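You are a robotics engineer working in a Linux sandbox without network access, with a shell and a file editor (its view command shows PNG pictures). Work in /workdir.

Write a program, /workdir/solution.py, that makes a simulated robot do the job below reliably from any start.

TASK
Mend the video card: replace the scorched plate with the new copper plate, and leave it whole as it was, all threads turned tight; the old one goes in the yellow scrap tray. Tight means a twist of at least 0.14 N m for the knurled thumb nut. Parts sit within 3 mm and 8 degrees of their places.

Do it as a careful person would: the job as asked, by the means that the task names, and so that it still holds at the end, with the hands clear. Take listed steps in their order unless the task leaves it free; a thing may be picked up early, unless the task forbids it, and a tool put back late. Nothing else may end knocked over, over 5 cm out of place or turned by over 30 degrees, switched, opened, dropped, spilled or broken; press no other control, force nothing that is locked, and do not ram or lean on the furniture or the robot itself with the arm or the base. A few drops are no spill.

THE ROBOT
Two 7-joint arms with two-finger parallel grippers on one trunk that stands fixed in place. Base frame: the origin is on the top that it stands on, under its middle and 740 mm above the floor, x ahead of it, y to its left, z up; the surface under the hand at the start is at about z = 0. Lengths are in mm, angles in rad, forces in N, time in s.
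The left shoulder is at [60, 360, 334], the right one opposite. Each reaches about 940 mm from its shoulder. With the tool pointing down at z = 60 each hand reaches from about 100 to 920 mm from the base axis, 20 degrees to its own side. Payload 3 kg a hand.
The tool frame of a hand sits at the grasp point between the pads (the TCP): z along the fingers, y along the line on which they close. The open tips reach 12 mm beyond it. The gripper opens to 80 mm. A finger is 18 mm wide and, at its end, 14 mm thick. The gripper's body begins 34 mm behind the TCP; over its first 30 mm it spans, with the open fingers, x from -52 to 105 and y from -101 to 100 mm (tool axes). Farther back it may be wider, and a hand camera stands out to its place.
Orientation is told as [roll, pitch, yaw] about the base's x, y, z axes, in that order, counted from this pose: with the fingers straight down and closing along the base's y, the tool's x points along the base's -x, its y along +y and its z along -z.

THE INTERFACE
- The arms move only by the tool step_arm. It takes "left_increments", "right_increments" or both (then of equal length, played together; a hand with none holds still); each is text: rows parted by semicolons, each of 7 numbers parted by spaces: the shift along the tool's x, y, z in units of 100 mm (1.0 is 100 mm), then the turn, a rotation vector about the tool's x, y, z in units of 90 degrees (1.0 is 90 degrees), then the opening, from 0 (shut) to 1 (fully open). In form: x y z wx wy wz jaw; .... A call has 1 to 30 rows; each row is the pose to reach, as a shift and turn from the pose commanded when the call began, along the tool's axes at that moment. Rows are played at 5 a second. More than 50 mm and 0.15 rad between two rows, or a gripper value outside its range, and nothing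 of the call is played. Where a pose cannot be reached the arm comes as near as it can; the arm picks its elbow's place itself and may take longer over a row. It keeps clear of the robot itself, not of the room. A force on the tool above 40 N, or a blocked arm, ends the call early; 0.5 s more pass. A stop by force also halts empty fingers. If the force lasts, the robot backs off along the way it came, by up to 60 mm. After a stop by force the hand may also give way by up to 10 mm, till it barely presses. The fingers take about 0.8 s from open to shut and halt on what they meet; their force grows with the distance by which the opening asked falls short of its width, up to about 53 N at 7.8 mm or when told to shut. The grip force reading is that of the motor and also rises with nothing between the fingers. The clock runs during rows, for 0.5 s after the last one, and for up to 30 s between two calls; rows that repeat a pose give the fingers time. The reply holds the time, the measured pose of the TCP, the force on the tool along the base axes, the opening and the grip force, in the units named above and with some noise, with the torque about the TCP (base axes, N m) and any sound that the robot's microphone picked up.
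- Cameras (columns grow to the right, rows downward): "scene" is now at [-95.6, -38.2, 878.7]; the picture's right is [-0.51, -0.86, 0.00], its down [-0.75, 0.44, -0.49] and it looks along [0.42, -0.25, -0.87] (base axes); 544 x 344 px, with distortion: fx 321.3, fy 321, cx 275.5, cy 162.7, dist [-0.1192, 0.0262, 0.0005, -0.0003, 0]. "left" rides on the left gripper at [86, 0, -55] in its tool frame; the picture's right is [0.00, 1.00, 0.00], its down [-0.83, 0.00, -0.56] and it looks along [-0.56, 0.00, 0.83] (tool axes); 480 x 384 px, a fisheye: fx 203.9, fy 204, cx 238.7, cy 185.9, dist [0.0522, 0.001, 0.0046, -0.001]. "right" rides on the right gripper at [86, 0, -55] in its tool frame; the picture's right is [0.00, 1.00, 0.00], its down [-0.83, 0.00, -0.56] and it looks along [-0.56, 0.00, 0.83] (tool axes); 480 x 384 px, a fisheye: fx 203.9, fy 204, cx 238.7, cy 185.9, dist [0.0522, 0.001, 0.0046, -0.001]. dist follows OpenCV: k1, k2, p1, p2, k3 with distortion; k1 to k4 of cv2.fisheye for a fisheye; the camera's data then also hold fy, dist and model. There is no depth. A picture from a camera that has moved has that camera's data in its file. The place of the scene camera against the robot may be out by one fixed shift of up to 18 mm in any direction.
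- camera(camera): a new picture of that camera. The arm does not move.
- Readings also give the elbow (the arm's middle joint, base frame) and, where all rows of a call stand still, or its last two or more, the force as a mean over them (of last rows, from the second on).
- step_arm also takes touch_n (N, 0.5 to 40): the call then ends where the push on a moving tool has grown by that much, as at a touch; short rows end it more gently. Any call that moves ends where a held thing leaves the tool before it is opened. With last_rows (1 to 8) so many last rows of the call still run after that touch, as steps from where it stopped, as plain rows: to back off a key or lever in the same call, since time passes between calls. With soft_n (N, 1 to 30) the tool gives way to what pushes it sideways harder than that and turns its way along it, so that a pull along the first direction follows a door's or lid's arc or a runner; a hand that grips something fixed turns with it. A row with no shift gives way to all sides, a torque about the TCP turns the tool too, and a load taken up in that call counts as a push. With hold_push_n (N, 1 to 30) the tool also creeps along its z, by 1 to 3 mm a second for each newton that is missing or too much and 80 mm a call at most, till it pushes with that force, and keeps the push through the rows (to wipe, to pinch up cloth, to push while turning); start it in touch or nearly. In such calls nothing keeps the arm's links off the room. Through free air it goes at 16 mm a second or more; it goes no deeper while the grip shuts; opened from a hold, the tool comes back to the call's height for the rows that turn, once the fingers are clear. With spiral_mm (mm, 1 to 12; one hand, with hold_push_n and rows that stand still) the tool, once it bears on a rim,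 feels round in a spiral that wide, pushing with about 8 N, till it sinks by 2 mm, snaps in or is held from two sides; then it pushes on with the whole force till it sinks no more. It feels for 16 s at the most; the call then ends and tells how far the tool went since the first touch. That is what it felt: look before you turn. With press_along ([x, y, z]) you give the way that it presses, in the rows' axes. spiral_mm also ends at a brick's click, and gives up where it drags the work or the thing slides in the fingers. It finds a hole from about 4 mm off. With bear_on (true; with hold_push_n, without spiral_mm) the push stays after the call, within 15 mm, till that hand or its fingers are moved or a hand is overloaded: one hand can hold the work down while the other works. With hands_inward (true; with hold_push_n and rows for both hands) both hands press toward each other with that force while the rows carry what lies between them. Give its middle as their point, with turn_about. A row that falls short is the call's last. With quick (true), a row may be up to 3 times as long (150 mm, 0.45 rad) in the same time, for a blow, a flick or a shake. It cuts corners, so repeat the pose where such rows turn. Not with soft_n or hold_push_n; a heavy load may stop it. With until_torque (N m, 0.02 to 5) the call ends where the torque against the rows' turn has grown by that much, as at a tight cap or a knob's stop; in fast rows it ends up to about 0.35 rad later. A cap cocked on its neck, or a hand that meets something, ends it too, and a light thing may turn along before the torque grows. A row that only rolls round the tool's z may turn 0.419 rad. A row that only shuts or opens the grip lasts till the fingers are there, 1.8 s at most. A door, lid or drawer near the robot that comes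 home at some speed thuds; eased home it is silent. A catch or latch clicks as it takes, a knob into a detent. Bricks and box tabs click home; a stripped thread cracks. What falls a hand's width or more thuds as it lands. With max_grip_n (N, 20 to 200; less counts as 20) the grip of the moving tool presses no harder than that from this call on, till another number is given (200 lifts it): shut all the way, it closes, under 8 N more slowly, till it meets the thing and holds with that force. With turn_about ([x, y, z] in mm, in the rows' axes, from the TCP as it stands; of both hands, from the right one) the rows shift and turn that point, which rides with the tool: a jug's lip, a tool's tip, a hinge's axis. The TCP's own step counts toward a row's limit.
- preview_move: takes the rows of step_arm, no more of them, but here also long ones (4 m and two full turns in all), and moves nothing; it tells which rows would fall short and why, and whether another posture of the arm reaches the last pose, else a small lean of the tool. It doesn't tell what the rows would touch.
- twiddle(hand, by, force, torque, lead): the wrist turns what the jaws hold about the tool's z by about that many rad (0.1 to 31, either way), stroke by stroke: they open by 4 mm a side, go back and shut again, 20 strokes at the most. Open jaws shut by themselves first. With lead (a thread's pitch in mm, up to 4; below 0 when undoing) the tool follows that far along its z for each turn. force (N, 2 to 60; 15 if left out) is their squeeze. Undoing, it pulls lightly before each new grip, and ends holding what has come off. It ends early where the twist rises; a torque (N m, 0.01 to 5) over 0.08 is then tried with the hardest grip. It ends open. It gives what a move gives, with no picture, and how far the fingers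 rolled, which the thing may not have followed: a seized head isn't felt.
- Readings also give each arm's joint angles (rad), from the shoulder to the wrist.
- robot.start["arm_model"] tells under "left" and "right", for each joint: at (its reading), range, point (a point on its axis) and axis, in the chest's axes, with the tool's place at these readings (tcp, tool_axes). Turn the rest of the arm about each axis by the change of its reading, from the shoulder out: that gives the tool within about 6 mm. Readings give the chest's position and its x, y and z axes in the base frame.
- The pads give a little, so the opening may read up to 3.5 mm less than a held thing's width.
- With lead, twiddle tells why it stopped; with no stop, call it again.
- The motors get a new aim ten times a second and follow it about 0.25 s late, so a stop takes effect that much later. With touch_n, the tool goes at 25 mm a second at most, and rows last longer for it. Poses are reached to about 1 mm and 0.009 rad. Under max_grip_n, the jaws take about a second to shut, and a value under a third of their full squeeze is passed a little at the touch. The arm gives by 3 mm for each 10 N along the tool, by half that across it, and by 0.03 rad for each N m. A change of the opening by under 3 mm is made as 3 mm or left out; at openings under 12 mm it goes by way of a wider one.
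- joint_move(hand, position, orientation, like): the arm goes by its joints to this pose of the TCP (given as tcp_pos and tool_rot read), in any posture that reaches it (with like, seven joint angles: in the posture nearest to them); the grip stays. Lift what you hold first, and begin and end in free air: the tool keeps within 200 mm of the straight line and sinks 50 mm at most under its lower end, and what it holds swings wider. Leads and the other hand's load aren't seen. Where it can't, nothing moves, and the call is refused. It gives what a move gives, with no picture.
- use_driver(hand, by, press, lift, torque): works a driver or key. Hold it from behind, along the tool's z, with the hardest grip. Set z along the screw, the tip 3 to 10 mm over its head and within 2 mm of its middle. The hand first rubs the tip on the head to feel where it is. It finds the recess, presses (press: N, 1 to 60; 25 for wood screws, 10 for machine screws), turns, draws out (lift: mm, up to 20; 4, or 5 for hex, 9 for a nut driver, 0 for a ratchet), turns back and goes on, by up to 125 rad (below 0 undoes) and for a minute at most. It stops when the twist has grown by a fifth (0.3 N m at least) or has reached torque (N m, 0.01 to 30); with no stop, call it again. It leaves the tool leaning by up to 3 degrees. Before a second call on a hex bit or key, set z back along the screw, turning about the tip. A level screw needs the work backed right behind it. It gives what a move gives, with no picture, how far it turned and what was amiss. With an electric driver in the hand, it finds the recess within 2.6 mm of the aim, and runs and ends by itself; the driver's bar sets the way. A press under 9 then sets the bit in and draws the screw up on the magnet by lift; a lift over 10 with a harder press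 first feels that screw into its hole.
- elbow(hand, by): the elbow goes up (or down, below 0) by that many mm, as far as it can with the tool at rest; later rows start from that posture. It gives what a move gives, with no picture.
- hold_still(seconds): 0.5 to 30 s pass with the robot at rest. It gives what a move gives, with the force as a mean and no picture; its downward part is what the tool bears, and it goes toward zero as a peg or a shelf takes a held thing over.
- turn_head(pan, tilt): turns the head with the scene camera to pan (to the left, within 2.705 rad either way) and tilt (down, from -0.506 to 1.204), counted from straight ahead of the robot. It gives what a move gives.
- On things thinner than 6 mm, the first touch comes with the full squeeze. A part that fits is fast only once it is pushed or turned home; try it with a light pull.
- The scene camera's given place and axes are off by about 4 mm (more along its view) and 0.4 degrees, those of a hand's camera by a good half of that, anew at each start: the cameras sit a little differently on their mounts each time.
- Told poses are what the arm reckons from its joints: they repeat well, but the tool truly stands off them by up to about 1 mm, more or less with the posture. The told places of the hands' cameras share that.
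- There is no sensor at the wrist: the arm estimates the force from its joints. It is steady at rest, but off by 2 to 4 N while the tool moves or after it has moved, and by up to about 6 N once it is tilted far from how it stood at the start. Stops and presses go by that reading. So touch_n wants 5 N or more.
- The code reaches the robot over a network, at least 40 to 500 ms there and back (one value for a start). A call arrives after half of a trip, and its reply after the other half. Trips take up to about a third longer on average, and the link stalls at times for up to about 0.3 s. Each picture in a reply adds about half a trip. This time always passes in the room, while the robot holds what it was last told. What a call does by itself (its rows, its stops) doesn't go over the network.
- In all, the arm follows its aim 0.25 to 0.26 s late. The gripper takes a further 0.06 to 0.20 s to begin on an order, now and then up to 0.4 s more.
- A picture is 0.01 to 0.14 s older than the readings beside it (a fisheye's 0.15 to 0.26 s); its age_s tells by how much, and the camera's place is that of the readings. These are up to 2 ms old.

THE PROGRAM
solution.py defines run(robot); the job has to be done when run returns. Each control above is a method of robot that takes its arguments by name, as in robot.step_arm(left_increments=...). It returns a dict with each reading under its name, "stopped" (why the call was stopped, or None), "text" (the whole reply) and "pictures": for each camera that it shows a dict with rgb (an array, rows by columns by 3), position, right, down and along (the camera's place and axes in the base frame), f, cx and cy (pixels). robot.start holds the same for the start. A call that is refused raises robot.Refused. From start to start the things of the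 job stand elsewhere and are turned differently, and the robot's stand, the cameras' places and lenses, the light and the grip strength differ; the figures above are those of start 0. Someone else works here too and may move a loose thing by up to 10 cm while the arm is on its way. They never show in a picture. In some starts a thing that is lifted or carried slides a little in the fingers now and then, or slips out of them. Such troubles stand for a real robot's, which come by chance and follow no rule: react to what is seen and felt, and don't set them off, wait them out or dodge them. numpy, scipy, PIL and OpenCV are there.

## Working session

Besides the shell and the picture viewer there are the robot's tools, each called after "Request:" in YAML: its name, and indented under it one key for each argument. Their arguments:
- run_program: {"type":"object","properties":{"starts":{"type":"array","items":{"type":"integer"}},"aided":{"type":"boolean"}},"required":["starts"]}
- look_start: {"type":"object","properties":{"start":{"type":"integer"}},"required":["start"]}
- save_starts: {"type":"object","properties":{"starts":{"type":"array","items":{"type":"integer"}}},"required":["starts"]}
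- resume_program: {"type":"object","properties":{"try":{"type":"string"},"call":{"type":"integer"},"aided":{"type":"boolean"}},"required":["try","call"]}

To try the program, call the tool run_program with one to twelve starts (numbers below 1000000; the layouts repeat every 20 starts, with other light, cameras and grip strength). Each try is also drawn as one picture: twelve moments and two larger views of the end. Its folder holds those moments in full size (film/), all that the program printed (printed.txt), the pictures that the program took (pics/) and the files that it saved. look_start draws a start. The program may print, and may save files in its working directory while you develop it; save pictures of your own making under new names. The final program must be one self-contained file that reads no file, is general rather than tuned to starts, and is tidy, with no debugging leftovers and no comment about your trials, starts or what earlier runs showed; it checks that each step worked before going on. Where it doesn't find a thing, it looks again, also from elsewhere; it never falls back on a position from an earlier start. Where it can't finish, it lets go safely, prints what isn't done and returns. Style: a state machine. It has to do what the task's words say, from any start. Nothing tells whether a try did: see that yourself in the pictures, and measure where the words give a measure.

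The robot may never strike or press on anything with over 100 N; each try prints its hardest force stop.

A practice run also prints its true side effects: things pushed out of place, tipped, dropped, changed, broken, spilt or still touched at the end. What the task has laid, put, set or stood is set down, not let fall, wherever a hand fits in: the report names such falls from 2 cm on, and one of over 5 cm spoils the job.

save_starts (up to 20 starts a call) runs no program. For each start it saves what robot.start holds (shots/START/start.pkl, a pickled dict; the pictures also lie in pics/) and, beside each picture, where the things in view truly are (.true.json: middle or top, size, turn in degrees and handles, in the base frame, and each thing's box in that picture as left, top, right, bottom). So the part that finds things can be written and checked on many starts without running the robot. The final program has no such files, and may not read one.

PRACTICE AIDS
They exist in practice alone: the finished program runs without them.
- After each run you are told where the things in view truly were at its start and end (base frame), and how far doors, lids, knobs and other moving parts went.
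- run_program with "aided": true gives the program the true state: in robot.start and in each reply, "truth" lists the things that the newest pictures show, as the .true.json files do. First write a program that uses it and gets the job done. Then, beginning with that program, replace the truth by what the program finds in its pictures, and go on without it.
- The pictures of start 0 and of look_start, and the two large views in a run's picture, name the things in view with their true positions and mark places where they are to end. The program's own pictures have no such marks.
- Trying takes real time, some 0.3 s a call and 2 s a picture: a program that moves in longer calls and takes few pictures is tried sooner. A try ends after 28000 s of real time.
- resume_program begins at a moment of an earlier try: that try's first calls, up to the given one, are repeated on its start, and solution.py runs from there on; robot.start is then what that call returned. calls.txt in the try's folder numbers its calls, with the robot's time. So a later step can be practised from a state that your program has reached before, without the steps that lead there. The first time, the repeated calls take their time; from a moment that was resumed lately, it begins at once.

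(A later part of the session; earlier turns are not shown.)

```bash
cd /workdir && cat src/55_things*
```

```text
# ----------------------------------------------------------------------------- the things of the job

STUD_SPACING = 86.0
BOARD_TOP = 12.0
STUD_TOP = 65.5
SHROUD_TOP = 52.0
FAN_TOP = 48.0
SEAT_TOP = 20.0
NUT_TOP = 76.0
NUT_LOOSE_TOP = 81.0
NUT_AXIS_DEPTH = 9.75
HOLDER_TOP = 19.0
TRAY_FLOOR = 4.0
LEAFLET_WIDTH = 420.0
LEAFLET_LEAN = 0.47
CLEAR_FIT = 0.85
LEANS = tuple(pose(turn=turn) for turn in ((0, 0, 0), (0.3, 0, 0), (-0.3, 0, 0), (0, 0.2, 0), (0, -0.2, 0)))
# (x, y, top, length, width) of the card's base, lugs, board, edge connector, pocket and clamps.
CARD_PIECES = ((0, 0, 5, 226, 92), (0, 0, 9, 268, 24), (0, 0, 12, 202, 70), (-23, -38, 12, 88, 8), (0, 0, 17, 46, 46),
               (70, 38, 16, 18, 15), (70, -38, 16, 18, 15), (-70, 38, 16, 18, 15))


def shroud_walls():
    rim = rectangle(160, 58, 4)
    sides, ends = rim[rim[:, 2] == 0], rim[(rim[:, 2] != 0) & (np.abs(rim[:, 1]) > 11)]
    fans = [wall(circle(x, 22.6, 32, -1), 0, np.nan) for x in (-33, 33)]
    return np.vstack([wall(sides, 0, -10.5), wall(ends, 0, np.nan), *fans])


def sink_walls():
    """Its two eyes and their necks, the fins next to the fans, its sides, and the fans' hubs and screws."""
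    ring, neck, block = circle(86, 8, 24), rectangle(158, 13.6, 2), rectangle(125.8, 58, 4)
    fin = block[block[:, 2] > 0] * (1, 1, -1, 1)
    screws = [circle(33 + x, 1.9, 4) + (0, y, 0, 0) for x in (-21.6, 21.6) for y in (-21.6, 21.6)]
    eye = np.vstack([ring[ring[:, 0] > 82], circle(86, 3.1, 12, -1), neck[(neck[:, 0] > 73) & (neck[:, 2] == 0)]])
    end = np.vstack([wall(eye, -25, -25), wall(fin, -12, -12), wall(np.vstack([circle(33, 8.1, 12), *screws]), 0, 0)])
    return np.vstack([end, end * (-1, 1, -1, 1, 1, 1), wall(block[block[:, 2] == 0][::3], -8, -28)])


def lying_nut_outline(eye):
    """The rims, the hole and the flanks of a nut with its axis along x, as far as it doesn't hide them itself."""
    eye = eye + (0, 0, NUT_AXIS_DEPTH)
    towards, distance = math.atan2(eye[2], eye[1]), math.hypot(eye[1], eye[2])
    rows = []
    for x, radius, count in ((9, 9.9, 24), (-9, 9.9, 24), (-15, 6.6, 16), (9, 2.6, 8), (-15, 2.6, 8)):
        edge_on = abs(eye[0] - x) < 0.3 * distance
        rows += [(x, radius, angle, np.sign(x)) for angle in np.arange(count) * 2 * math.pi / count
                 if not edge_on or radius * math.cos(angle) > 3]
    for radius, xs in ((9.9, range(-8, 9, 2)), (6.6, (-14, -12.5, -11))):
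        rows += [(x, radius, side * math.acos(min(1.0, radius / distance)), 0) for x in xs for side in (-1, 1)]
    x, radius, angle, end = np.array(rows).T
    cos, sin = np.cos(angle + towards), np.sin(angle + towards)
    points = np.stack([x, radius * cos, radius * sin], -1)
    rays = points + np.linspace(1, 28, 14)[:, None, None] * (eye - points) / norm(eye - points, axis=-1, keepdims=True)
    girth = 9.6 * (np.abs(rays[..., 0]) < 8.8) + 6.3 * (np.abs(rays[..., 0] + 11.8) < 3)
    seen = (norm(rays[..., 1:], axis=-1) >= girth).all(0)
    normals, tangents = np.stack([end, cos, sin], -1), np.stack([end == 0, -sin * end, cos * end], -1)
    return points[seen] - (0, 0, NUT_AXIS_DEPTH), normals[seen], tangents[seen]


def unrolled(place):
    """A lying nut's pose turned about its axis, so that its top is up."""
    axis = place @ level(0, 0, -NUT_AXIS_DEPTH)
    return level(*axis[:3, 3], yaw_of(axis)) @ pose(turn=(0, -math.asin(axis[2, 0]), 0)) @ level(0, 0, NUT_AXIS_DEPTH)


def grip_pose(yaw, depth, along, pitch):
    """The tool in a part's frame, with its camera's side raised by pitch and its tips so deep under the top."""
    tip = 12 * math.cos(pitch) + 9 * abs(math.sin(pitch))
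    return level(0, 0, 0, yaw) @ level(along, 0, tip - depth) @ FINGERS_DOWN @ pose(turn=(0, pitch, 0))


@dataclasses.dataclass(eq=False)
class Kind:
    """A kind of thing, how it looks and how it is gripped. A thing's pose is that of the middle of its top."""

    size: tuple
    period: float  # the turn that leaves it the same, 0 if any does
    face: tuple  # the size of its top
    colour: object
    outline: object  # a function of the eye, or rows of walls
    channels: tuple  # images in which its outline may show
    patches: tuple = ()  # (x, length, width) of what has its colour, if not the whole top
    pieces: tuple = None  # as a box has them
    tries: int = 2  # of fitting the outline, from guesses a little apart
    sure: float = 0.45  # the least share of the outline that must show
    rests: tuple = LEANS  # ways in which it may lie on something uneven, from a pose that fits roughly
    blur: float = 0.0  # what one view can't tell of its place
    lean: float = 0.75  # how far it may lean while it is carried
    opening: float = 80.0
    holds: tuple = ()  # (cost, depth, shift along it, pitch) of its grips
    spares: tuple = ()  # (frame, width, holds) of grips that will only do to lay it aside

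    def __post_init__(self):
        yaws = sorted({*self.same_looks().round(6), round(math.pi, 6)})
        self.grips = [(cost, grip_pose(yaw, *hold)) for cost, *hold in self.holds for yaw in yaws]
        self.spare_grips, self.spare_widths = [], {}
        for (frame, width, holds), yaw in itertools.product(self.spares, yaws):
            for cost, *hold in holds:
                grip = frame @ grip_pose(yaw, *hold)
                self.spare_grips.append((cost, grip))
                self.spare_widths[id(grip)] = width
        if not callable(self.outline):
            self.outline = walls_outline(self.outline, self.face)
        self.patches = self.patches or ((0, *self.face),)
        self.is_long = self.size[0] > 2 * self.size[1]
        self.depth = max((hold[1] for hold in self.holds), default=0.0)
        spans = (np.linspace(-side, side, 2 + side // 20) / 2 for side in self.size[:2])
        self.underside = grid(*spans, -self.size[2]).reshape(-1, 3)
        self.body = np.vstack([self.underside * (1, 1, share) for share in (0, 0.5, 1)])

    def width_in(self, grip):
        return self.spare_widths.get(id(grip), self.size[1])

    def same_looks(self):
        return np.arange(0, 2 * math.pi - 0.01, self.period or math.pi / 6)

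    def fit(self, views, guess, spread=LYING_FLAT, frame=None):
        """The pose near a guess that fits the views, and how sure it is that this thing lies there."""
        spread = tuple(spread[:5]) + (spread[5] if self.period else 1e-5,)
        axes, chance, best = guess if frame is None else frame, np.random.default_rng(0), (guess, 0.0)
        face = np.array([grid(*(np.linspace(-side, side, 8) / 2 for side in size)) + (x, 0, 0)
                         for x, *size in self.patches])
        for attempt, channel in zip(range(self.tries), itertools.cycle(self.channels)):
            nudge = chance.normal(0, np.minimum(spread, (3, 3, 4, 0.03, 0.03, 0.04))) * (attempt >= len(self.channels))
            start = axes @ pose(nudge[:3], nudge[3:]) @ inv(axes) @ guess
            place, quality, _ = fit_outline(views, self, channel, start, spread, 7.0, frame)
            if frame is None:
                quality *= min(1.0, float(mean_of(colour_at(views, self.colour, carry(place, face)), least=8)) / 0.45)
            if quality > best[1] + 0.03:
                best = place, quality
            if quality > CLEAR_FIT:
                break
        return best

    def fit_held(self, view, guess):
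        """The same for a thing between the pads, where it can do little but sink and, if it is long, tip.

        From straight above its sinking doesn't show.
        """
        ray = guess[:3, 3] - view.eye
        spread = (1.2, 1, 0.1 + 10 * (1 - ray[2] ** 2 / (ray @ ray)), 0.005, 0.3 if self.is_long else 0.005, 0.01)
        return self.fit([view], guess, spread, level(*view.tool[:3, 3], yaw_of(view.tool)))

    def guesses(self, views, near, z, reach, count=4):
        """Poses at a height round a point where the thing's colour shows in about its shape."""
        step = max(2.0, self.face[1] / 12)
        offsets = np.arange(-reach - self.face[0], reach + self.face[0], step)
        points = grid(near[0] + offsets, near[1] + offsets, z)
        seen = mean_of(colour_at(views, self.colour, points), 0).astype(np.float32)
        half = math.ceil(0.75 * self.face[0] / step) + 3
        patch = grid(*[np.arange(-half, half + 1) * step] * 2)
        yaws, scores = np.arange(0, max(self.period, 0.1), 0.13), []
        for yaw in yaws:
            turned = carry(level(0, 0, 0, -yaw), patch)[..., :2]
            beyond = np.min([(np.abs(turned - (x, 0)) - np.array(size) / 2).max(-1) for x, *size in self.patches], 0)
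            inside, round_it = beyond < 0, (beyond > step) & (beyond < 4 * step)
            kernel = inside / inside.sum() - round_it / round_it.sum()
            scores.append(cv2.filter2D(seen, -1, kernel.astype(np.float32)))
        score = np.max(scores, 0) * (norm(points[..., :2] - near[:2], axis=-1) < reach)
        for _ in range(count):
            cell = np.unravel_index(score.argmax(), score.shape)
            if score[cell] < 0.12:
                return
            yaw = yaws[np.argmax([layer[cell] for layer in scores])]
            for turn in np.arange(8) * math.pi / 4 if self.period > math.pi else (0,):
                yield level(*points[cell], yaw + turn)
            score[norm(points - points[cell], axis=-1) < 0.7 * self.face[0]] = 0

    def find(self, views, near, z, reach, spread=LYING_FLAT):
        """The pose of the thing within reach of a point, or None."""
        fits = [self.fit(views, guess, spread) for guess in self.guesses(views, near, z, reach)]
        place, quality = max(fits, key=lambda fit: fit[1], default=(None, 0.0))
        return place if quality > self.sure else None


NUT_WALLS = np.vstack([wall(circle(0, 9.9, 24), 0, 0), wall(circle(0, 2.6, 8, -1), 0, 0)])
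PLATE_WALLS = np.vstack([wall(rectangle(40, 40, 3), 0, 0), wall(rectangle(40, 40, 3), np.nan, -6)])
PLATE_HOLDS = ((0, 4.5, 0, 0.0), (5, 4.5, 0, 0.2), (10, 4.5, 0, 0.4), (14, 4.5, 0, 0.5), (17, 4.5, 0, 0.58),
               (19, 4.5, 0, 0.65), (21, 4.5, 0, 0.72), (18, 3, 8, 0.3), (18, 3, -8, -0.3), (20, 3, 8, 0.45),
               (22, 3, 8, 0.58), (24, 3, 12, 0.52), (25, 3, 12, 0.62))
SHROUD = Kind((188, 58, 29), math.pi, (160, 58), red, shroud_walls(), (redness,),
              pieces=((0, 0, 0, 160, 58, 29), (0, 0, 0, 188, 16, 29)),
              holds=((0, 11, 0, 0.0), (6, 11, 15, 0.0), (8, 11, 0, 0.15), (9, 11, 25, 0.15), (12, 11, 38, 0.2),
                     (16, 11, 52, 0.25), (18, 11, 52, 0.4), (10, 7, 0, 0.0), (22, 11, 68, 0.2)),
              spares=((np.eye(4), 16, ((28, 11, 91, 0.0), (30, 11, 92.5, 0.2))),))
SINK = Kind((188, 58, 28), math.pi, (118, 52), deep_blue, sink_walls(), (any_colour, whiteness),
            patches=((-33, 11, 11), (33, 11, 11)), tries=24, sure=0.55, lean=0.35,
            pieces=((0, 0, 0, 118, 52, 8), (0, 0, -8, 126, 58, 20), (0, 0, -25, 188, 16, 3)),
            holds=((0, 24, 0, 0.15), (3, 24, 12, 0.2), (7, 24, 24, 0.25), (13, 24, 36, 0.3), (16, 24, 42, 0.2),
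                   (19, 24, 48, 0.2), (24, 24, 53, 0.2), (9, 20, 0, 0.1), (14, 15, 0, 0.0), (24, 15, 22, 0.1)))
NUT = Kind((20, 20, 24), 0, (17, 17), pale, NUT_WALLS, (whiteness, any_colour), tries=12, sure=0.6, blur=2.5,
           opening=38.0, holds=((0, 20, 0, 0.0), (5, 20, 0, -0.12), (9, 20, 0, 0.25), (13, 10, 0, 0.0)))
# A lying nut's pose is that of the top of its knob. A slanting grip lets the hand stand it up on its stud.
LYING_NUT = Kind((30, 20, 19), 2 * math.pi, (18, 12), pale, lying_nut_outline, (any_colour, whiteness),
                 pieces=((-3, 0, 0, 24, 20, 19),), sure=0.55, lean=1.9, opening=38.0,
                 rests=tuple(level(0, 0, 0, yaw) @ pose(turn=(0, pitch, 0))
                             for yaw in (0, math.pi) for pitch in (0, 0.35, -0.35)),
                 holds=((0, 17, 2.5, 0.72), (2, 17, 2.5, 0.62), (6, 17, -1.5, -0.42), (10, 17, 1, 0.3),
                        (14, 17, 0, 0.0), (7, 13, 2.5, 0.72), (12, 13, -1.5, -0.42), (16, 12, 0, 0.0)),
                 spares=[(level(-3 * math.sin(turn), 0, 0, turn), width, ((cost, 16, 0, 0.0), (cost + 6, 12, 0, 0.0)))
                         for turn, width, cost in zip(np.arange(1, 8) * math.pi / 8, (26, 29, 29, 24, 29, 29, 26),
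                                                      (24, 30, 26, 18, 26, 30, 24))])
KNOB_IN_NUT = pose((0, 0, -9), (0, -math.pi / 2, 0)) @ level(0, 0, NUT_AXIS_DEPTH)
NEW_PLATE = Kind((40, 40, 6), math.pi / 2, (40, 40), copper, PLATE_WALLS, (any_colour, warmth), tries=8,
                 opening=51.0, holds=PLATE_HOLDS)
OLD_PLATE = Kind((40, 40, 6), math.pi / 2, (40, 40), brown, wall(rectangle(40, 40, 3), 0, np.nan), (warmth, darkness),
                 blur=2.0, opening=51.0, holds=PLATE_HOLDS)
TRAY = Kind((104, 104, 24), math.pi / 2, (104, 104), yellow, wall(rectangle(104, 104, 8), 0, -24), (yellowness,),
            pieces=((0, 0, -20, 104, 104, 4), (50, 0, 0, 4, 104, 24), (-50, 0, 0, 4, 104, 24),
                    (0, 50, 0, 104, 4, 24), (0, -50, 0, 104, 4, 24)))


class Part:
    """A loose thing: where it is, where it was at first, and how far it has been dealt with."""

    def __init__(self, name, kind, room):
        self.name, self.kind, self.room = name, kind, room
        self.place = self.home = None
        self.fitted = self.tight = False

    def put(self, place):
        self.place = place
        self.room.low[self.name] = Box(place, self.kind.size, self.kind.pieces)

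    def begin_at(self, place):
        self.home = place
        self.put(place)

    def is_at(self, place, within):
        return norm(self.place[:3, 3] - place[:3, 3]) < within

    def is_parked(self):
        return self.place[2, 3] < self.kind.size[2] + 4


def red_patches(view):
    """Where a view shows large red patches on a blue ground, the likeliest first."""
    count, labels = cv2.connectedComponents(cv2.dilate(red(view).astype(np.uint8), np.ones((3, 3))))
    found = []
    for label in range(1, count):
        pixels = np.argwhere(labels == label)[:, ::-1]
        middle = view.on_plane(pixels.mean(0), SHROUD_TOP)
        if len(pixels) > 25 and norm(middle[:2]) < 900:
            ground = mean_of(colour_at([view], blue, middle * (1, 1, 0) + grid(*[np.linspace(-130, 130, 14)] * 2)))
            found.append((len(pixels) * (float(ground) + 0.02), middle))
    return [middle for _, middle in sorted(found, key=lambda item: -item[0])]


def find_leaflet(views, card):
    """The pose of the middle of the leaflet's lower edge, with y pointing behind it, or None.

    Seen from the front it is a pale band of known width with the coloured table before and beside it.
    """
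    step, half = 5.0, LEAFLET_WIDTH / 2
    offsets = np.arange(-600, 600, step)
    x, y = np.moveaxis(grid(np.arange(-56, 57) * step, np.arange(-8, 9) * step)[..., :2], -1, 0)
    band = (np.abs(x) < half) & (y > 0) & (y < 30)
    before = (np.abs(x) < half) & (y < 0) & (y > -30)
    beside = (np.abs(x) > half + 12) & (np.abs(y - 5) < 20)
    ground = grid(offsets, offsets)
    seen = mean_of(colour_at(views, paper, carry(card, ground)), 0).astype(np.float32)
    best, best_score = None, 0.45
    for yaw in np.arange(-0.7, 0.7, 0.02):
        cells = (carry(level(0, 0, 0, yaw), ground)[..., :2] - offsets[0]) / step
        turned = cv2.remap(seen, cells.astype(np.float32), None, cv2.INTER_LINEAR)
        inside, *outside = (cv2.filter2D(turned, -1, (part / part.sum()).astype(np.float32))
                            for part in (band, before, beside & (x < 0), beside & (x > 0)))
        score = inside - outside[0] - 0.25 * (outside[1] + outside[2])
        score *= (np.abs(ground[..., 0]) < 250) & (np.abs(ground[..., 1] - 210) < 160)
        cell = np.unravel_index(score.argmax(), score.shape)
        if score[cell] > best_score:
            best, best_score = card @ level(0, 0, 0, yaw) @ level(*ground[cell]), score[cell]
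    return best


def leaflet_solids(edge):
    face = edge @ pose(turn=(-LEAFLET_LEAN, 0, 0)) @ level(0, 10, 300)
    return [Box(face, (LEAFLET_WIDTH + 30, 20, 300)), Box(edge @ level(0, 170, 268), (LEAFLET_WIDTH + 30, 70, 268))]


def holder_solid(views, plate):
    """The copper plate lies on one of two posts on a pink board."""
    far_half = grid(np.linspace(0, 65, 8), np.linspace(-28, 28, 7), -8)
    ways = [at_height(plate, 13) @ level(0, 0, 0, yaw) @ level(39, 0) for yaw in NEW_PLATE.same_looks()]
    holder = max(ways, key=lambda way: mean_of(colour_at(views, pink, carry(way, far_half))))
    return Box(holder, (150, 70, 13), ((0, 0, -8, 150, 70, 5), (-39, 0, 0, 24, 24, 13), (39, 0, 0, 24, 24, 13)))


def card_solids(card):
    pieces = [(x, y, top - 18, length, width, top) for x, y, top, length, width in CARD_PIECES]
    solids = {'board': Box(card @ level(0, 0, 18), (262, 86, 18), pieces),
              'bracket': Box(card @ level(-101, 0, 28), (4, 76, 28))}
    for end in (-1, 1):
        solids[f'stud {end}'] = Box(card @ level(end * STUD_SPACING, 0, STUD_TOP), (8, 8, STUD_TOP))
    return solids
```

```bash
cd /workdir && cat src/60_handling*
```

```text
# ----------------------------------------------------------------------------- looking round and handling parts

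OVERVIEW_HEIGHT = 325.0
HAND_UNDERSIDE = np.vstack([grid((-30, 0, 30), np.linspace(-100, 100, 9), -34).reshape(-1, 3),
                            grid((-9, 9), (-40, -20, 20, 40), 12).reshape(-1, 3), [(87, 0, -41), (105, 0, -41)]])
DETOURS = [(0, 0), (4, 60), (4, -60), (8, 130), (8, -130)]
FIRM_HOLD = 2.5
STRAINING_TWIST = 0.6
RIM_DEPTH = 3.5
FINGER_ROOM = 2.4
STEEPEST_TOOL = 1.3
NUT_LIFT = 15.0
THREAD_PITCH = 0.7
FLAT_ANGLE = math.pi / 4
CORNER_CLIMB = 0.8
TURNING_GAP = 32.0
TURNINGS = [(0, 5, 0.0), (1, 4, 0.0), (3, 3, 0.0), (7, 2, 0.0), (10, 2, 0.2), (10, 2, -0.2),
            (17, 1, 0.0), (19, 1, 0.25), (19, 1, -0.25)]  # (cost, flats in a stroke, pitch)


def underside_with(part, grip):
    """The lowest points of the hand and of the part that it holds, in the tool's frame."""
    return np.vstack([HAND_UNDERSIDE, carry(inv(grip), part.kind.underside)])


def squared(held, grip):
    """How a part sits once the pads have shut on it: they leave it only its shift and turn in their plane."""
    off = held @ grip
    return pose(off[:3, 3] * (1, 0, 1), turn_of(off) * (0, 1, 0)) @ inv(grip)


class Handling:
    """The working arm's skills: to look round, and to pick up, carry, set down, insert and turn parts."""

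    def __init__(self, arm, room):
        self.arm, self.room = arm, room
        self.carried = None
        self.held, self.width, self.least_width = np.eye(4), 0.0, 0.0
        self.misses = []
        self.pocket = np.eye(4)
        self.chance = np.random.default_rng(0)
        self.variety = 0.0

    def varied(self, options):
        """Options by their cost, which after a trouble is shaken a little so that the next try differs."""
        return cheapest_first((cost + self.variety * self.chance.random(), *rest) for cost, *rest in options)

    def look_round(self, centre, height):
        """Views of a point from above it, or as near as the arm gets, with the hand turned four ways."""
        arm, options = self.arm, []
        yaw, offsets = yaw_of(arm.tool @ FINGERS_DOWN), (0, -40, 40, -90, 90, -150, 150)
        for x, y, turn, lift in itertools.product(offsets, offsets, (0, -1, 1), (0, 50)):
            tool = level(centre[0] + x, centre[1] + y, height + lift, yaw + turn) @ FINGERS_DOWN
            options.append((math.hypot(x, y) * 25 / height + abs(turn) + lift / 5, [tool], None))
        arm.get_ready(self.varied(options), wanted=3)
        arm.set_jaw(80)
        views, stand = [arm.look()], arm.joints
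        for turn in (1, 2, 3, -1, -2, -3):
            posture = stand + np.eye(7)[6] * turn * 1.35 * np.sign(stand[6] + 0.8)
            if len(views) < 4 and self.room.slack(arm.hand, posture, travelling=True) > 0 and arm.travel(posture):
                arm.set_jaw(80)
                views.append(arm.look())
        return views

    def is_at_pocket(self, tool):
        return gap(self.pocket, tool)[0] < 22

    def clears_rim(self, tool):
        """The plate's pocket has notches for the fingers in two sides; elsewhere they must stay above its rim."""
        local = inv(self.pocket) @ tool
        tips = carry(local, [(-9, 0, 12), (9, 0, 12)])
        return not self.is_at_pocket(tool) or abs(local[1, 1]) > 0.9 or tips[:, 2].min() > -RIM_DEPTH

    def may_end_at(self, tool):
        return self.clears_rim(tool) and tilt_of(tool) < STEEPEST_TOOL

    def opening_for(self, part, place, grip):
        """The widest opening that leaves the fingers room round a part, and how much room that is."""
        width = part.kind.width_in(grip)
        openings = (part.kind.opening + width - part.kind.size[1], width + 10, width + 6)
        rooms = [min(self.room.finger_room(self.arm.hand, place @ grip, opening, part.name), (opening - width) / 2, 4)
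                 for opening in openings]
        best = np.argmax(np.round(rooms, 1))
        return openings[best], rooms[best]

    def taking_cost(self, part, place, grip):
        """What speaks against taking a part there with a grip; inf if it can't be done. Troubles make it bolder."""
        hand, tool = self.arm.hand, place @ grip
        if not self.clears_rim(tool) or self.room.hand_slack([tool])[0] <= 0:
            return math.inf
        want = max(0.0, FINGER_ROOM - self.opening_for(part, place, grip)[1])
        misses = sum(np.less(gap(tool, missed), (4, 0.1)).all() for missed in self.misses)
        if misses > 2 or want > FINGER_ROOM + min(1.0, self.variety / 8):
            return math.inf
        return 8 * want + 14 * misses if self.room.can_reach(hand, way_up(hand, tool)[::-1]) else math.inf

    def takes_easily(self, part, place, grip):
        return self.room.hand_slack([place @ grip])[0] > 2 * AMPLE_SLACK and self.taking_cost(part, place, grip) < 5

    def choices(self, part, grips, targets, start=None):
        """Grips and targets that the hand has room for, as (cost, want of room, grip, target, first and last pose)."""
        for grip_cost, grip in grips:
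            first = part.place @ grip if start is None else start
            grip_cost += self.taking_cost(part, part.place, grip) if start is None else 0.0
            if grip_cost == math.inf:
                continue
            lasts = [target @ grip for _, target in targets]
            for (target_cost, target), last, slack in zip(targets, lasts, self.room.hand_slack(lasts)):
                want = max(0.0, AMPLE_SLACK - slack)
                if slack > (0 if start is None else -4) and self.may_end_at(last):
                    yield grip_cost + target_cost + want + 3 * gap(first, last)[1], want, grip, target, first, last

    def skims(self, part, grips, targets, start=None):
        """The ways to bring a part low over the table, from where it lies or from a tool's pose that holds it."""
        room, hand = self.room, self.arm.hand
        choices = [(cost + detour_cost, detour, *rest) for cost, *rest in self.choices(part, grips, targets, start)
                   for detour_cost, detour in DETOURS]
        for cost, detour, want, grip, target, first, last in self.varied(choices)[:2500]:
            chord = last[:2, 3] - first[:2, 3]
            aside = np.array([-chord[1], chord[0]]) * detour / max(norm(chord), 60)
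            way = room.skim([first, shifted(blend(first, last, 0.5), *aside), last], underside_with(part, grip))
            if room.tall_slack(carry_each(way, carry(inv(grip), part.kind.body)), -2.0).min() > 0:
                lead_in = way_up(hand, first)[::-1] if start is None else [first]
                yield cost - want, lead_in + way + way_up(hand, last), (grip, target, way)

    def way_down(self, part, grip, tool):
        """Poses from the height of travel down to a tool's; near the table they keep a held part straight."""
        above = self.room.skim([tool], underside_with(part, grip))[0]
        rise = TRAVEL_HEIGHT - above[2, 3]
        return [raised(self.arm.hand, above, rise * share) for share in (1, 0.6, 0.3) if rise > 0] + [above, tool]

    def can_come_down(self, part, grip, tool):
        with self.room.carrying(part.kind, grip):
            return self.room.can_reach(self.arm.hand, self.way_down(part, grip, tool))

    def grips_for(self, part, targets):
        """The grips with which a part can come down on one of the targets."""
        return [grip for _, grip in part.kind.grips
                if any(self.may_end_at(target @ grip) and self.can_come_down(part, grip, target @ grip)
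                       for _, target in targets)]

    def lifts(self, part, grips, targets):
        """The ways to lift a part high, with grips that can come down on a target from there."""
        usable = []
        for cost, _, grip, target, first, last in self.varied(self.choices(part, grips, targets))[:600]:
            if not any(grip is known for known in usable) and self.can_come_down(part, grip, last):
                usable.append(grip)
                lead_in = way_up(self.arm.hand, first)[:0:-1]
                yield cost, lead_in + self.way_down(part, grip, first)[::-1], (grip, target, None)

    def confirm(self, part, within=7.0):
        """Looks whether a part lies where it is thought to, and notes its exact place."""
        place, quality = part.kind.fit([self.arm.look()], part.place)
        distance, angle = gap(place, part.place)
        if quality < part.kind.sure or distance > within or angle > 0.15:
            raise Trouble(f'the {part.name} is not where it was')
        if distance > part.kind.blur:
            part.place = place

    def straddle(self, part, grip):
        """From above a part, brings the open fingers round it. A first touch may be just a swing of the reading."""
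        arm, kind = self.arm, part.kind
        arm.hover(part.place @ grip, kind.depth + 22, jaw=kind.opening / 80, rest=2)
        self.confirm(part)
        target, self.width = part.place @ grip, kind.width_in(grip)
        self.least_width = min(self.width, kind.size[1]) - 5
        opening = self.opening_for(part, part.place, grip)[0]
        arm.hover(target, kind.depth + 10, jaw=opening / 80, rest=3 * (opening != kind.opening))
        if not any(arm.hover(target, 0, speed=15, rest=1, touch_n=7) for _ in range(2)):
            self.misses.append(target)
            raise Trouble(f'the fingers met something at the {part.name}')
        arm.settle(target, close=0.5)

    def holds(self):
        return self.least_width < self.arm.width < self.width + 0.8

    def shut_on(self, part):
        """Shuts the fingers on a part; where they meet the pocket's rim, they try a little higher."""
        arm, opening = self.arm, self.arm.width
        for _ in range(4):
            if arm.shut():
                if not self.is_at_pocket(arm.tool) or arm.width < self.width - 0.1:
                    break
            arm.set_jaw(opening)
            arm.move(shifted(arm.aim, z=0.6), rest=2)
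        if not self.holds():
            self.misses.append(arm.aim)
            arm.set_jaw(opening)
            raise Trouble(f'the fingers missed the {part.name}')

    def fetch(self, part, targets, spare=False):
        """Picks a part up with a grip that lets it be brought to one of the targets; gives how far it slid."""
        arm, grips = self.arm, part.kind.grips + part.kind.spare_grips * spare
        self.room.low.pop(part.name, None)
        try:
            try:
                grip = arm.get_ready(self.skims(part, grips, targets))[0]
            except NoWay:
                grip = arm.get_ready(self.lifts(part, grips, targets))[0]
            self.straddle(part, grip)
            self.shut_on(part)
        finally:
            part.put(part.place)
        return self.take_hold(part, grip)

    def take_hold(self, part, grip):
        """Notes how a part that the fingers have shut on sits, and lifts it; gives how far it slid."""
        self.held = squared(inv(self.arm.tool) @ part.place, grip)
        self.carried, part.fitted = part, False
        del self.room.low[part.name]
        return self.lift()

    def clear_pose(self):
        """The pose straight above the tool's in which the held part is clear of what is round it."""
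        return self.room.skim([self.arm.aim], underside_with(self.carried, inv(self.held)))[0]

    def lift(self):
        """Lifts the held part clear, or lets it be if it is caught; gives how far it slid."""
        arm, part, start = self.arm, self.carried, self.arm.aim
        arm.move(self.clear_pose(), speed=25, rest=1, touch_n=14, max_grip_n=FULL_GRIP)
        if arm.stopped and self.holds():
            arm.lower(arm.aim[2, 3] - start[2, 3] + 1)
            self.release()
            raise Trouble(f'the {part.name} does not come away')
        self.check_hold()
        return self.slide()

    def check_hold(self):
        part = self.carried
        part.place = self.arm.tool @ self.held
        if not self.holds():
            self.carried = None
            raise Trouble(f'the {part.name} slipped out of the fingers')

    def hanging(self):
        """How the held part would sit had it slid down to the fingers' tips."""
        return inv(self.arm.tool) @ shifted(self.arm.tool @ self.held, z=-self.carried.kind.depth)

    def allow_for(self, held):
        """Notes that the held part sits otherwise, and lifts it straight up till it is clear again."""
        self.held = held
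        self.arm.move(self.clear_pose(), speed=25, rest=2)
        self.check_hold()

    def slide(self):
        """Looks at the held part and notes how it sits; gives how far it has slid, inf where that doesn't show."""
        kind = self.carried.kind
        place, quality = kind.fit_held(self.arm.look(), self.arm.tool @ self.held)
        held = squared(inv(self.arm.tool) @ place, inv(self.held))
        slid = norm(carry(held, kind.underside) - carry(self.held, kind.underside), axis=-1).max()
        if quality < kind.sure or gap(held, self.held)[0] > kind.depth:
            held, slid = self.hanging(), math.inf
        if slid > FIRM_HOLD:
            self.allow_for(held)
        return slid

    def bring(self, targets):
        """Carries the held part to above one of the targets, and gives that."""
        arm, part, grip = self.arm, self.carried, inv(self.held)
        try:
            _, target, way = arm.way_on(self.skims(part, [(0, grip)], targets, arm.aim))
        except NoWay:
            arm.rise()
            self.check_hold()
            ways = ((cost, self.way_down(part, grip, target @ grip) + way_up(arm.hand, target @ grip), target)
                    for cost, target in targets if self.may_end_at(target @ grip))
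            try:
                with self.room.carrying(part.kind, grip):
                    target = arm.get_ready(self.varied(ways))
            finally:
                self.check_hold()
            way = self.room.skim([target @ grip], underside_with(part, grip))
        arrived = arm.move(*way, speed=110, rest=2)
        self.check_hold()
        if not arrived:
            self.allow_for(self.hanging())
            raise Trouble(f'the {part.name} was held up on its way')
        return target

    def height_over(self, target):
        return (self.arm.tool @ self.held)[2, 3] - target[2, 3]

    def set_down(self, target):
        """Lowers the held part till it stands on something, and lets go."""
        arm = self.arm
        height = self.height_over(target)
        touched = arm.lower(max(height + 15, arm.aim[2, 3] - 5), 6, free=height - 10)
        self.check_hold()
        if not touched or self.height_over(target) > 11:
            self.room.low[f'blocked {len(self.room.low)}'] = Box(target, self.carried.kind.size)
            raise Trouble(f'the {self.carried.name} did not come to stand')
        self.release()

    def open_fingers(self):
        """Opens the fingers clear of whatever may be between them."""
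        if self.arm.jaw * 80 < self.width + 5:
            self.arm.set_jaw(max(self.arm.width, self.width) + 8)

    def release(self):
        arm, part = self.arm, self.carried
        part.put(arm.tool @ self.held)
        self.carried = None
        arm.set_jaw(part.kind.opening)
        arm.rise(speed=70, rest=2)

    def insert(self, target, entry, play):
        """Lowers the held part into a seat that begins so high above its target; if it isn't home, lifts it out."""
        arm, part = self.arm, self.carried
        ready = shifted(target, z=entry + 4) @ inv(self.held)
        arm.move(shifted(ready, z=4), ready, speed=40, rest=1, touch_n=7)
        arm.settle(ready, lever=part.kind.size[0] / 2)
        if not arm.lower(min(entry + 8, 12)):
            arm.lower(entry - 4, free=entry - 18)
        self.check_hold()
        if self.height_over(target) > play:
            arm.feel_round(3)
            if abs(arm.twist) > STRAINING_TWIST:
                arm.give_way()
                arm.lower(4)
            self.check_hold()
        if self.height_over(target) > play:
            self.lift()
            raise Trouble(f'the {part.name} does not go into its place')

    def take_up_turning(self, nut, way):
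        """Brings the open fingers round a nut with the most room to turn; gives the grip and the stroke."""
        options = []
        for (cost, flats, pitch), yaw in itertools.product(TURNINGS, np.linspace(0, 2 * math.pi, 48, endpoint=False)):
            grip, stroke = grip_pose(yaw, NUT.depth, 0, pitch), way * flats * FLAT_ANGLE
            tool = nut.place @ grip
            turning = [tool] + rolled(tool, stroke)
            want = max(0.0, AMPLE_SLACK - self.room.hand_slack(turning).min())
            turning = turning[:-1:2] + turning[-1:]
            path = way_up(self.arm.hand, tool)[:0:-1] + turning + turning[-2::-1]
            way_off = turning[1:] + way_up(self.arm.hand, shifted(turning[-1], z=NUT_LIFT)) if way < 0 else []
            options.append((cost + want, path + way_off, (grip, stroke)))
        grip, stroke = self.arm.get_ready(self.varied(options))
        self.straddle(nut, grip)
        return grip, stroke

    def rolled_from(self, start, stroke):
        """How far the tool stands from the start of a stroke, clockwise."""
        return wrap(yaw_of(start) - yaw_of(self.arm.aim) - stroke / 2) + stroke / 2

    def turn(self, nut, start, stroke, squeeze):
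        """Shuts the fingers on a nut and turns it as far as its thread leads.

        Gives the start of the next stroke, moved to where the nut has drawn the hand, and whether this one was whole.
        The nut draws it only along the line on which the fingers close.
        """
        arm, top = self.arm, nut.place[2, 3]
        rise = np.clip(top - stroke * THREAD_PITCH / (2 * math.pi), NUT_TOP, NUT_LOOSE_TOP) - top
        tools = [start] + rolled(start, stroke, rise)
        if squeeze == FULL_GRIP:
            arm.play([(start, 0.0)], max_grip_n=SOFT_GRIP)
        whole = arm.play([(tool, 0.0) for tool in tools + tools[-1:]], max_grip_n=squeeze)
        if whole and not self.holds():
            raise Trouble(f'the fingers missed the {nut.name}')
        rise *= np.clip(self.rolled_from(start, stroke) / stroke, 0, 1)
        nut.put(shifted(nut.place, z=rise))
        closing = arm.tool[:2, 1]
        drawn = closing * np.clip(0.4 * (arm.tool - start)[:2, 3] @ closing, -0.6, 0.6)
        return shifted(start, *drawn, rise), whole

    def twist_withstood(self, start, stroke, squeeze):
        """Makes a stroke in small steps; gives the twist that the nut stands fast against, or 0 if it turns along.

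        A nut that stands fast spreads the fingers as the pads climb its corners, and there the twist is greatest.
        Its reading is noisy and drifts, so it is a mean, counted from the reading with open fingers.
        """
        arm, widths, twists = self.arm, [], []
        angles = np.linspace(0, stroke, 1 + math.ceil(stroke / TURN_STEP))[1:]
        arm.play([(start, 0.0)], max_grip_n=SOFT_GRIP)
        for tools in [[start] * 3] + [rolled(start, angle)[-1:] for angle in angles]:
            if not arm.play([(tool, 0.0) for tool in tools], max_grip_n=squeeze):
                break
            widths.append(arm.width)
            twists.append(arm.twist)
        arm.set_jaw(TURNING_GAP)
        spread, twists = np.diff(widths), np.array(twists[1:]) - arm.twist
        self.wind_back(start, stroke)
        climbing = spread > 0.15
        return twists[climbing].mean() if spread[climbing].sum() > CORNER_CLIMB else 0.0

    def wind_back(self, start, stroke):
        """Opens the fingers and rolls back to the start of a stroke."""
        for _ in range(3):
            tools = [self.arm.aim] + rolled(start, self.rolled_from(start, stroke))[::-1] + [start]
            if self.arm.play([(tool, TURNING_GAP / 80) for tool in tools]):
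                return
        raise Trouble('the hand was held up at the nut')
```

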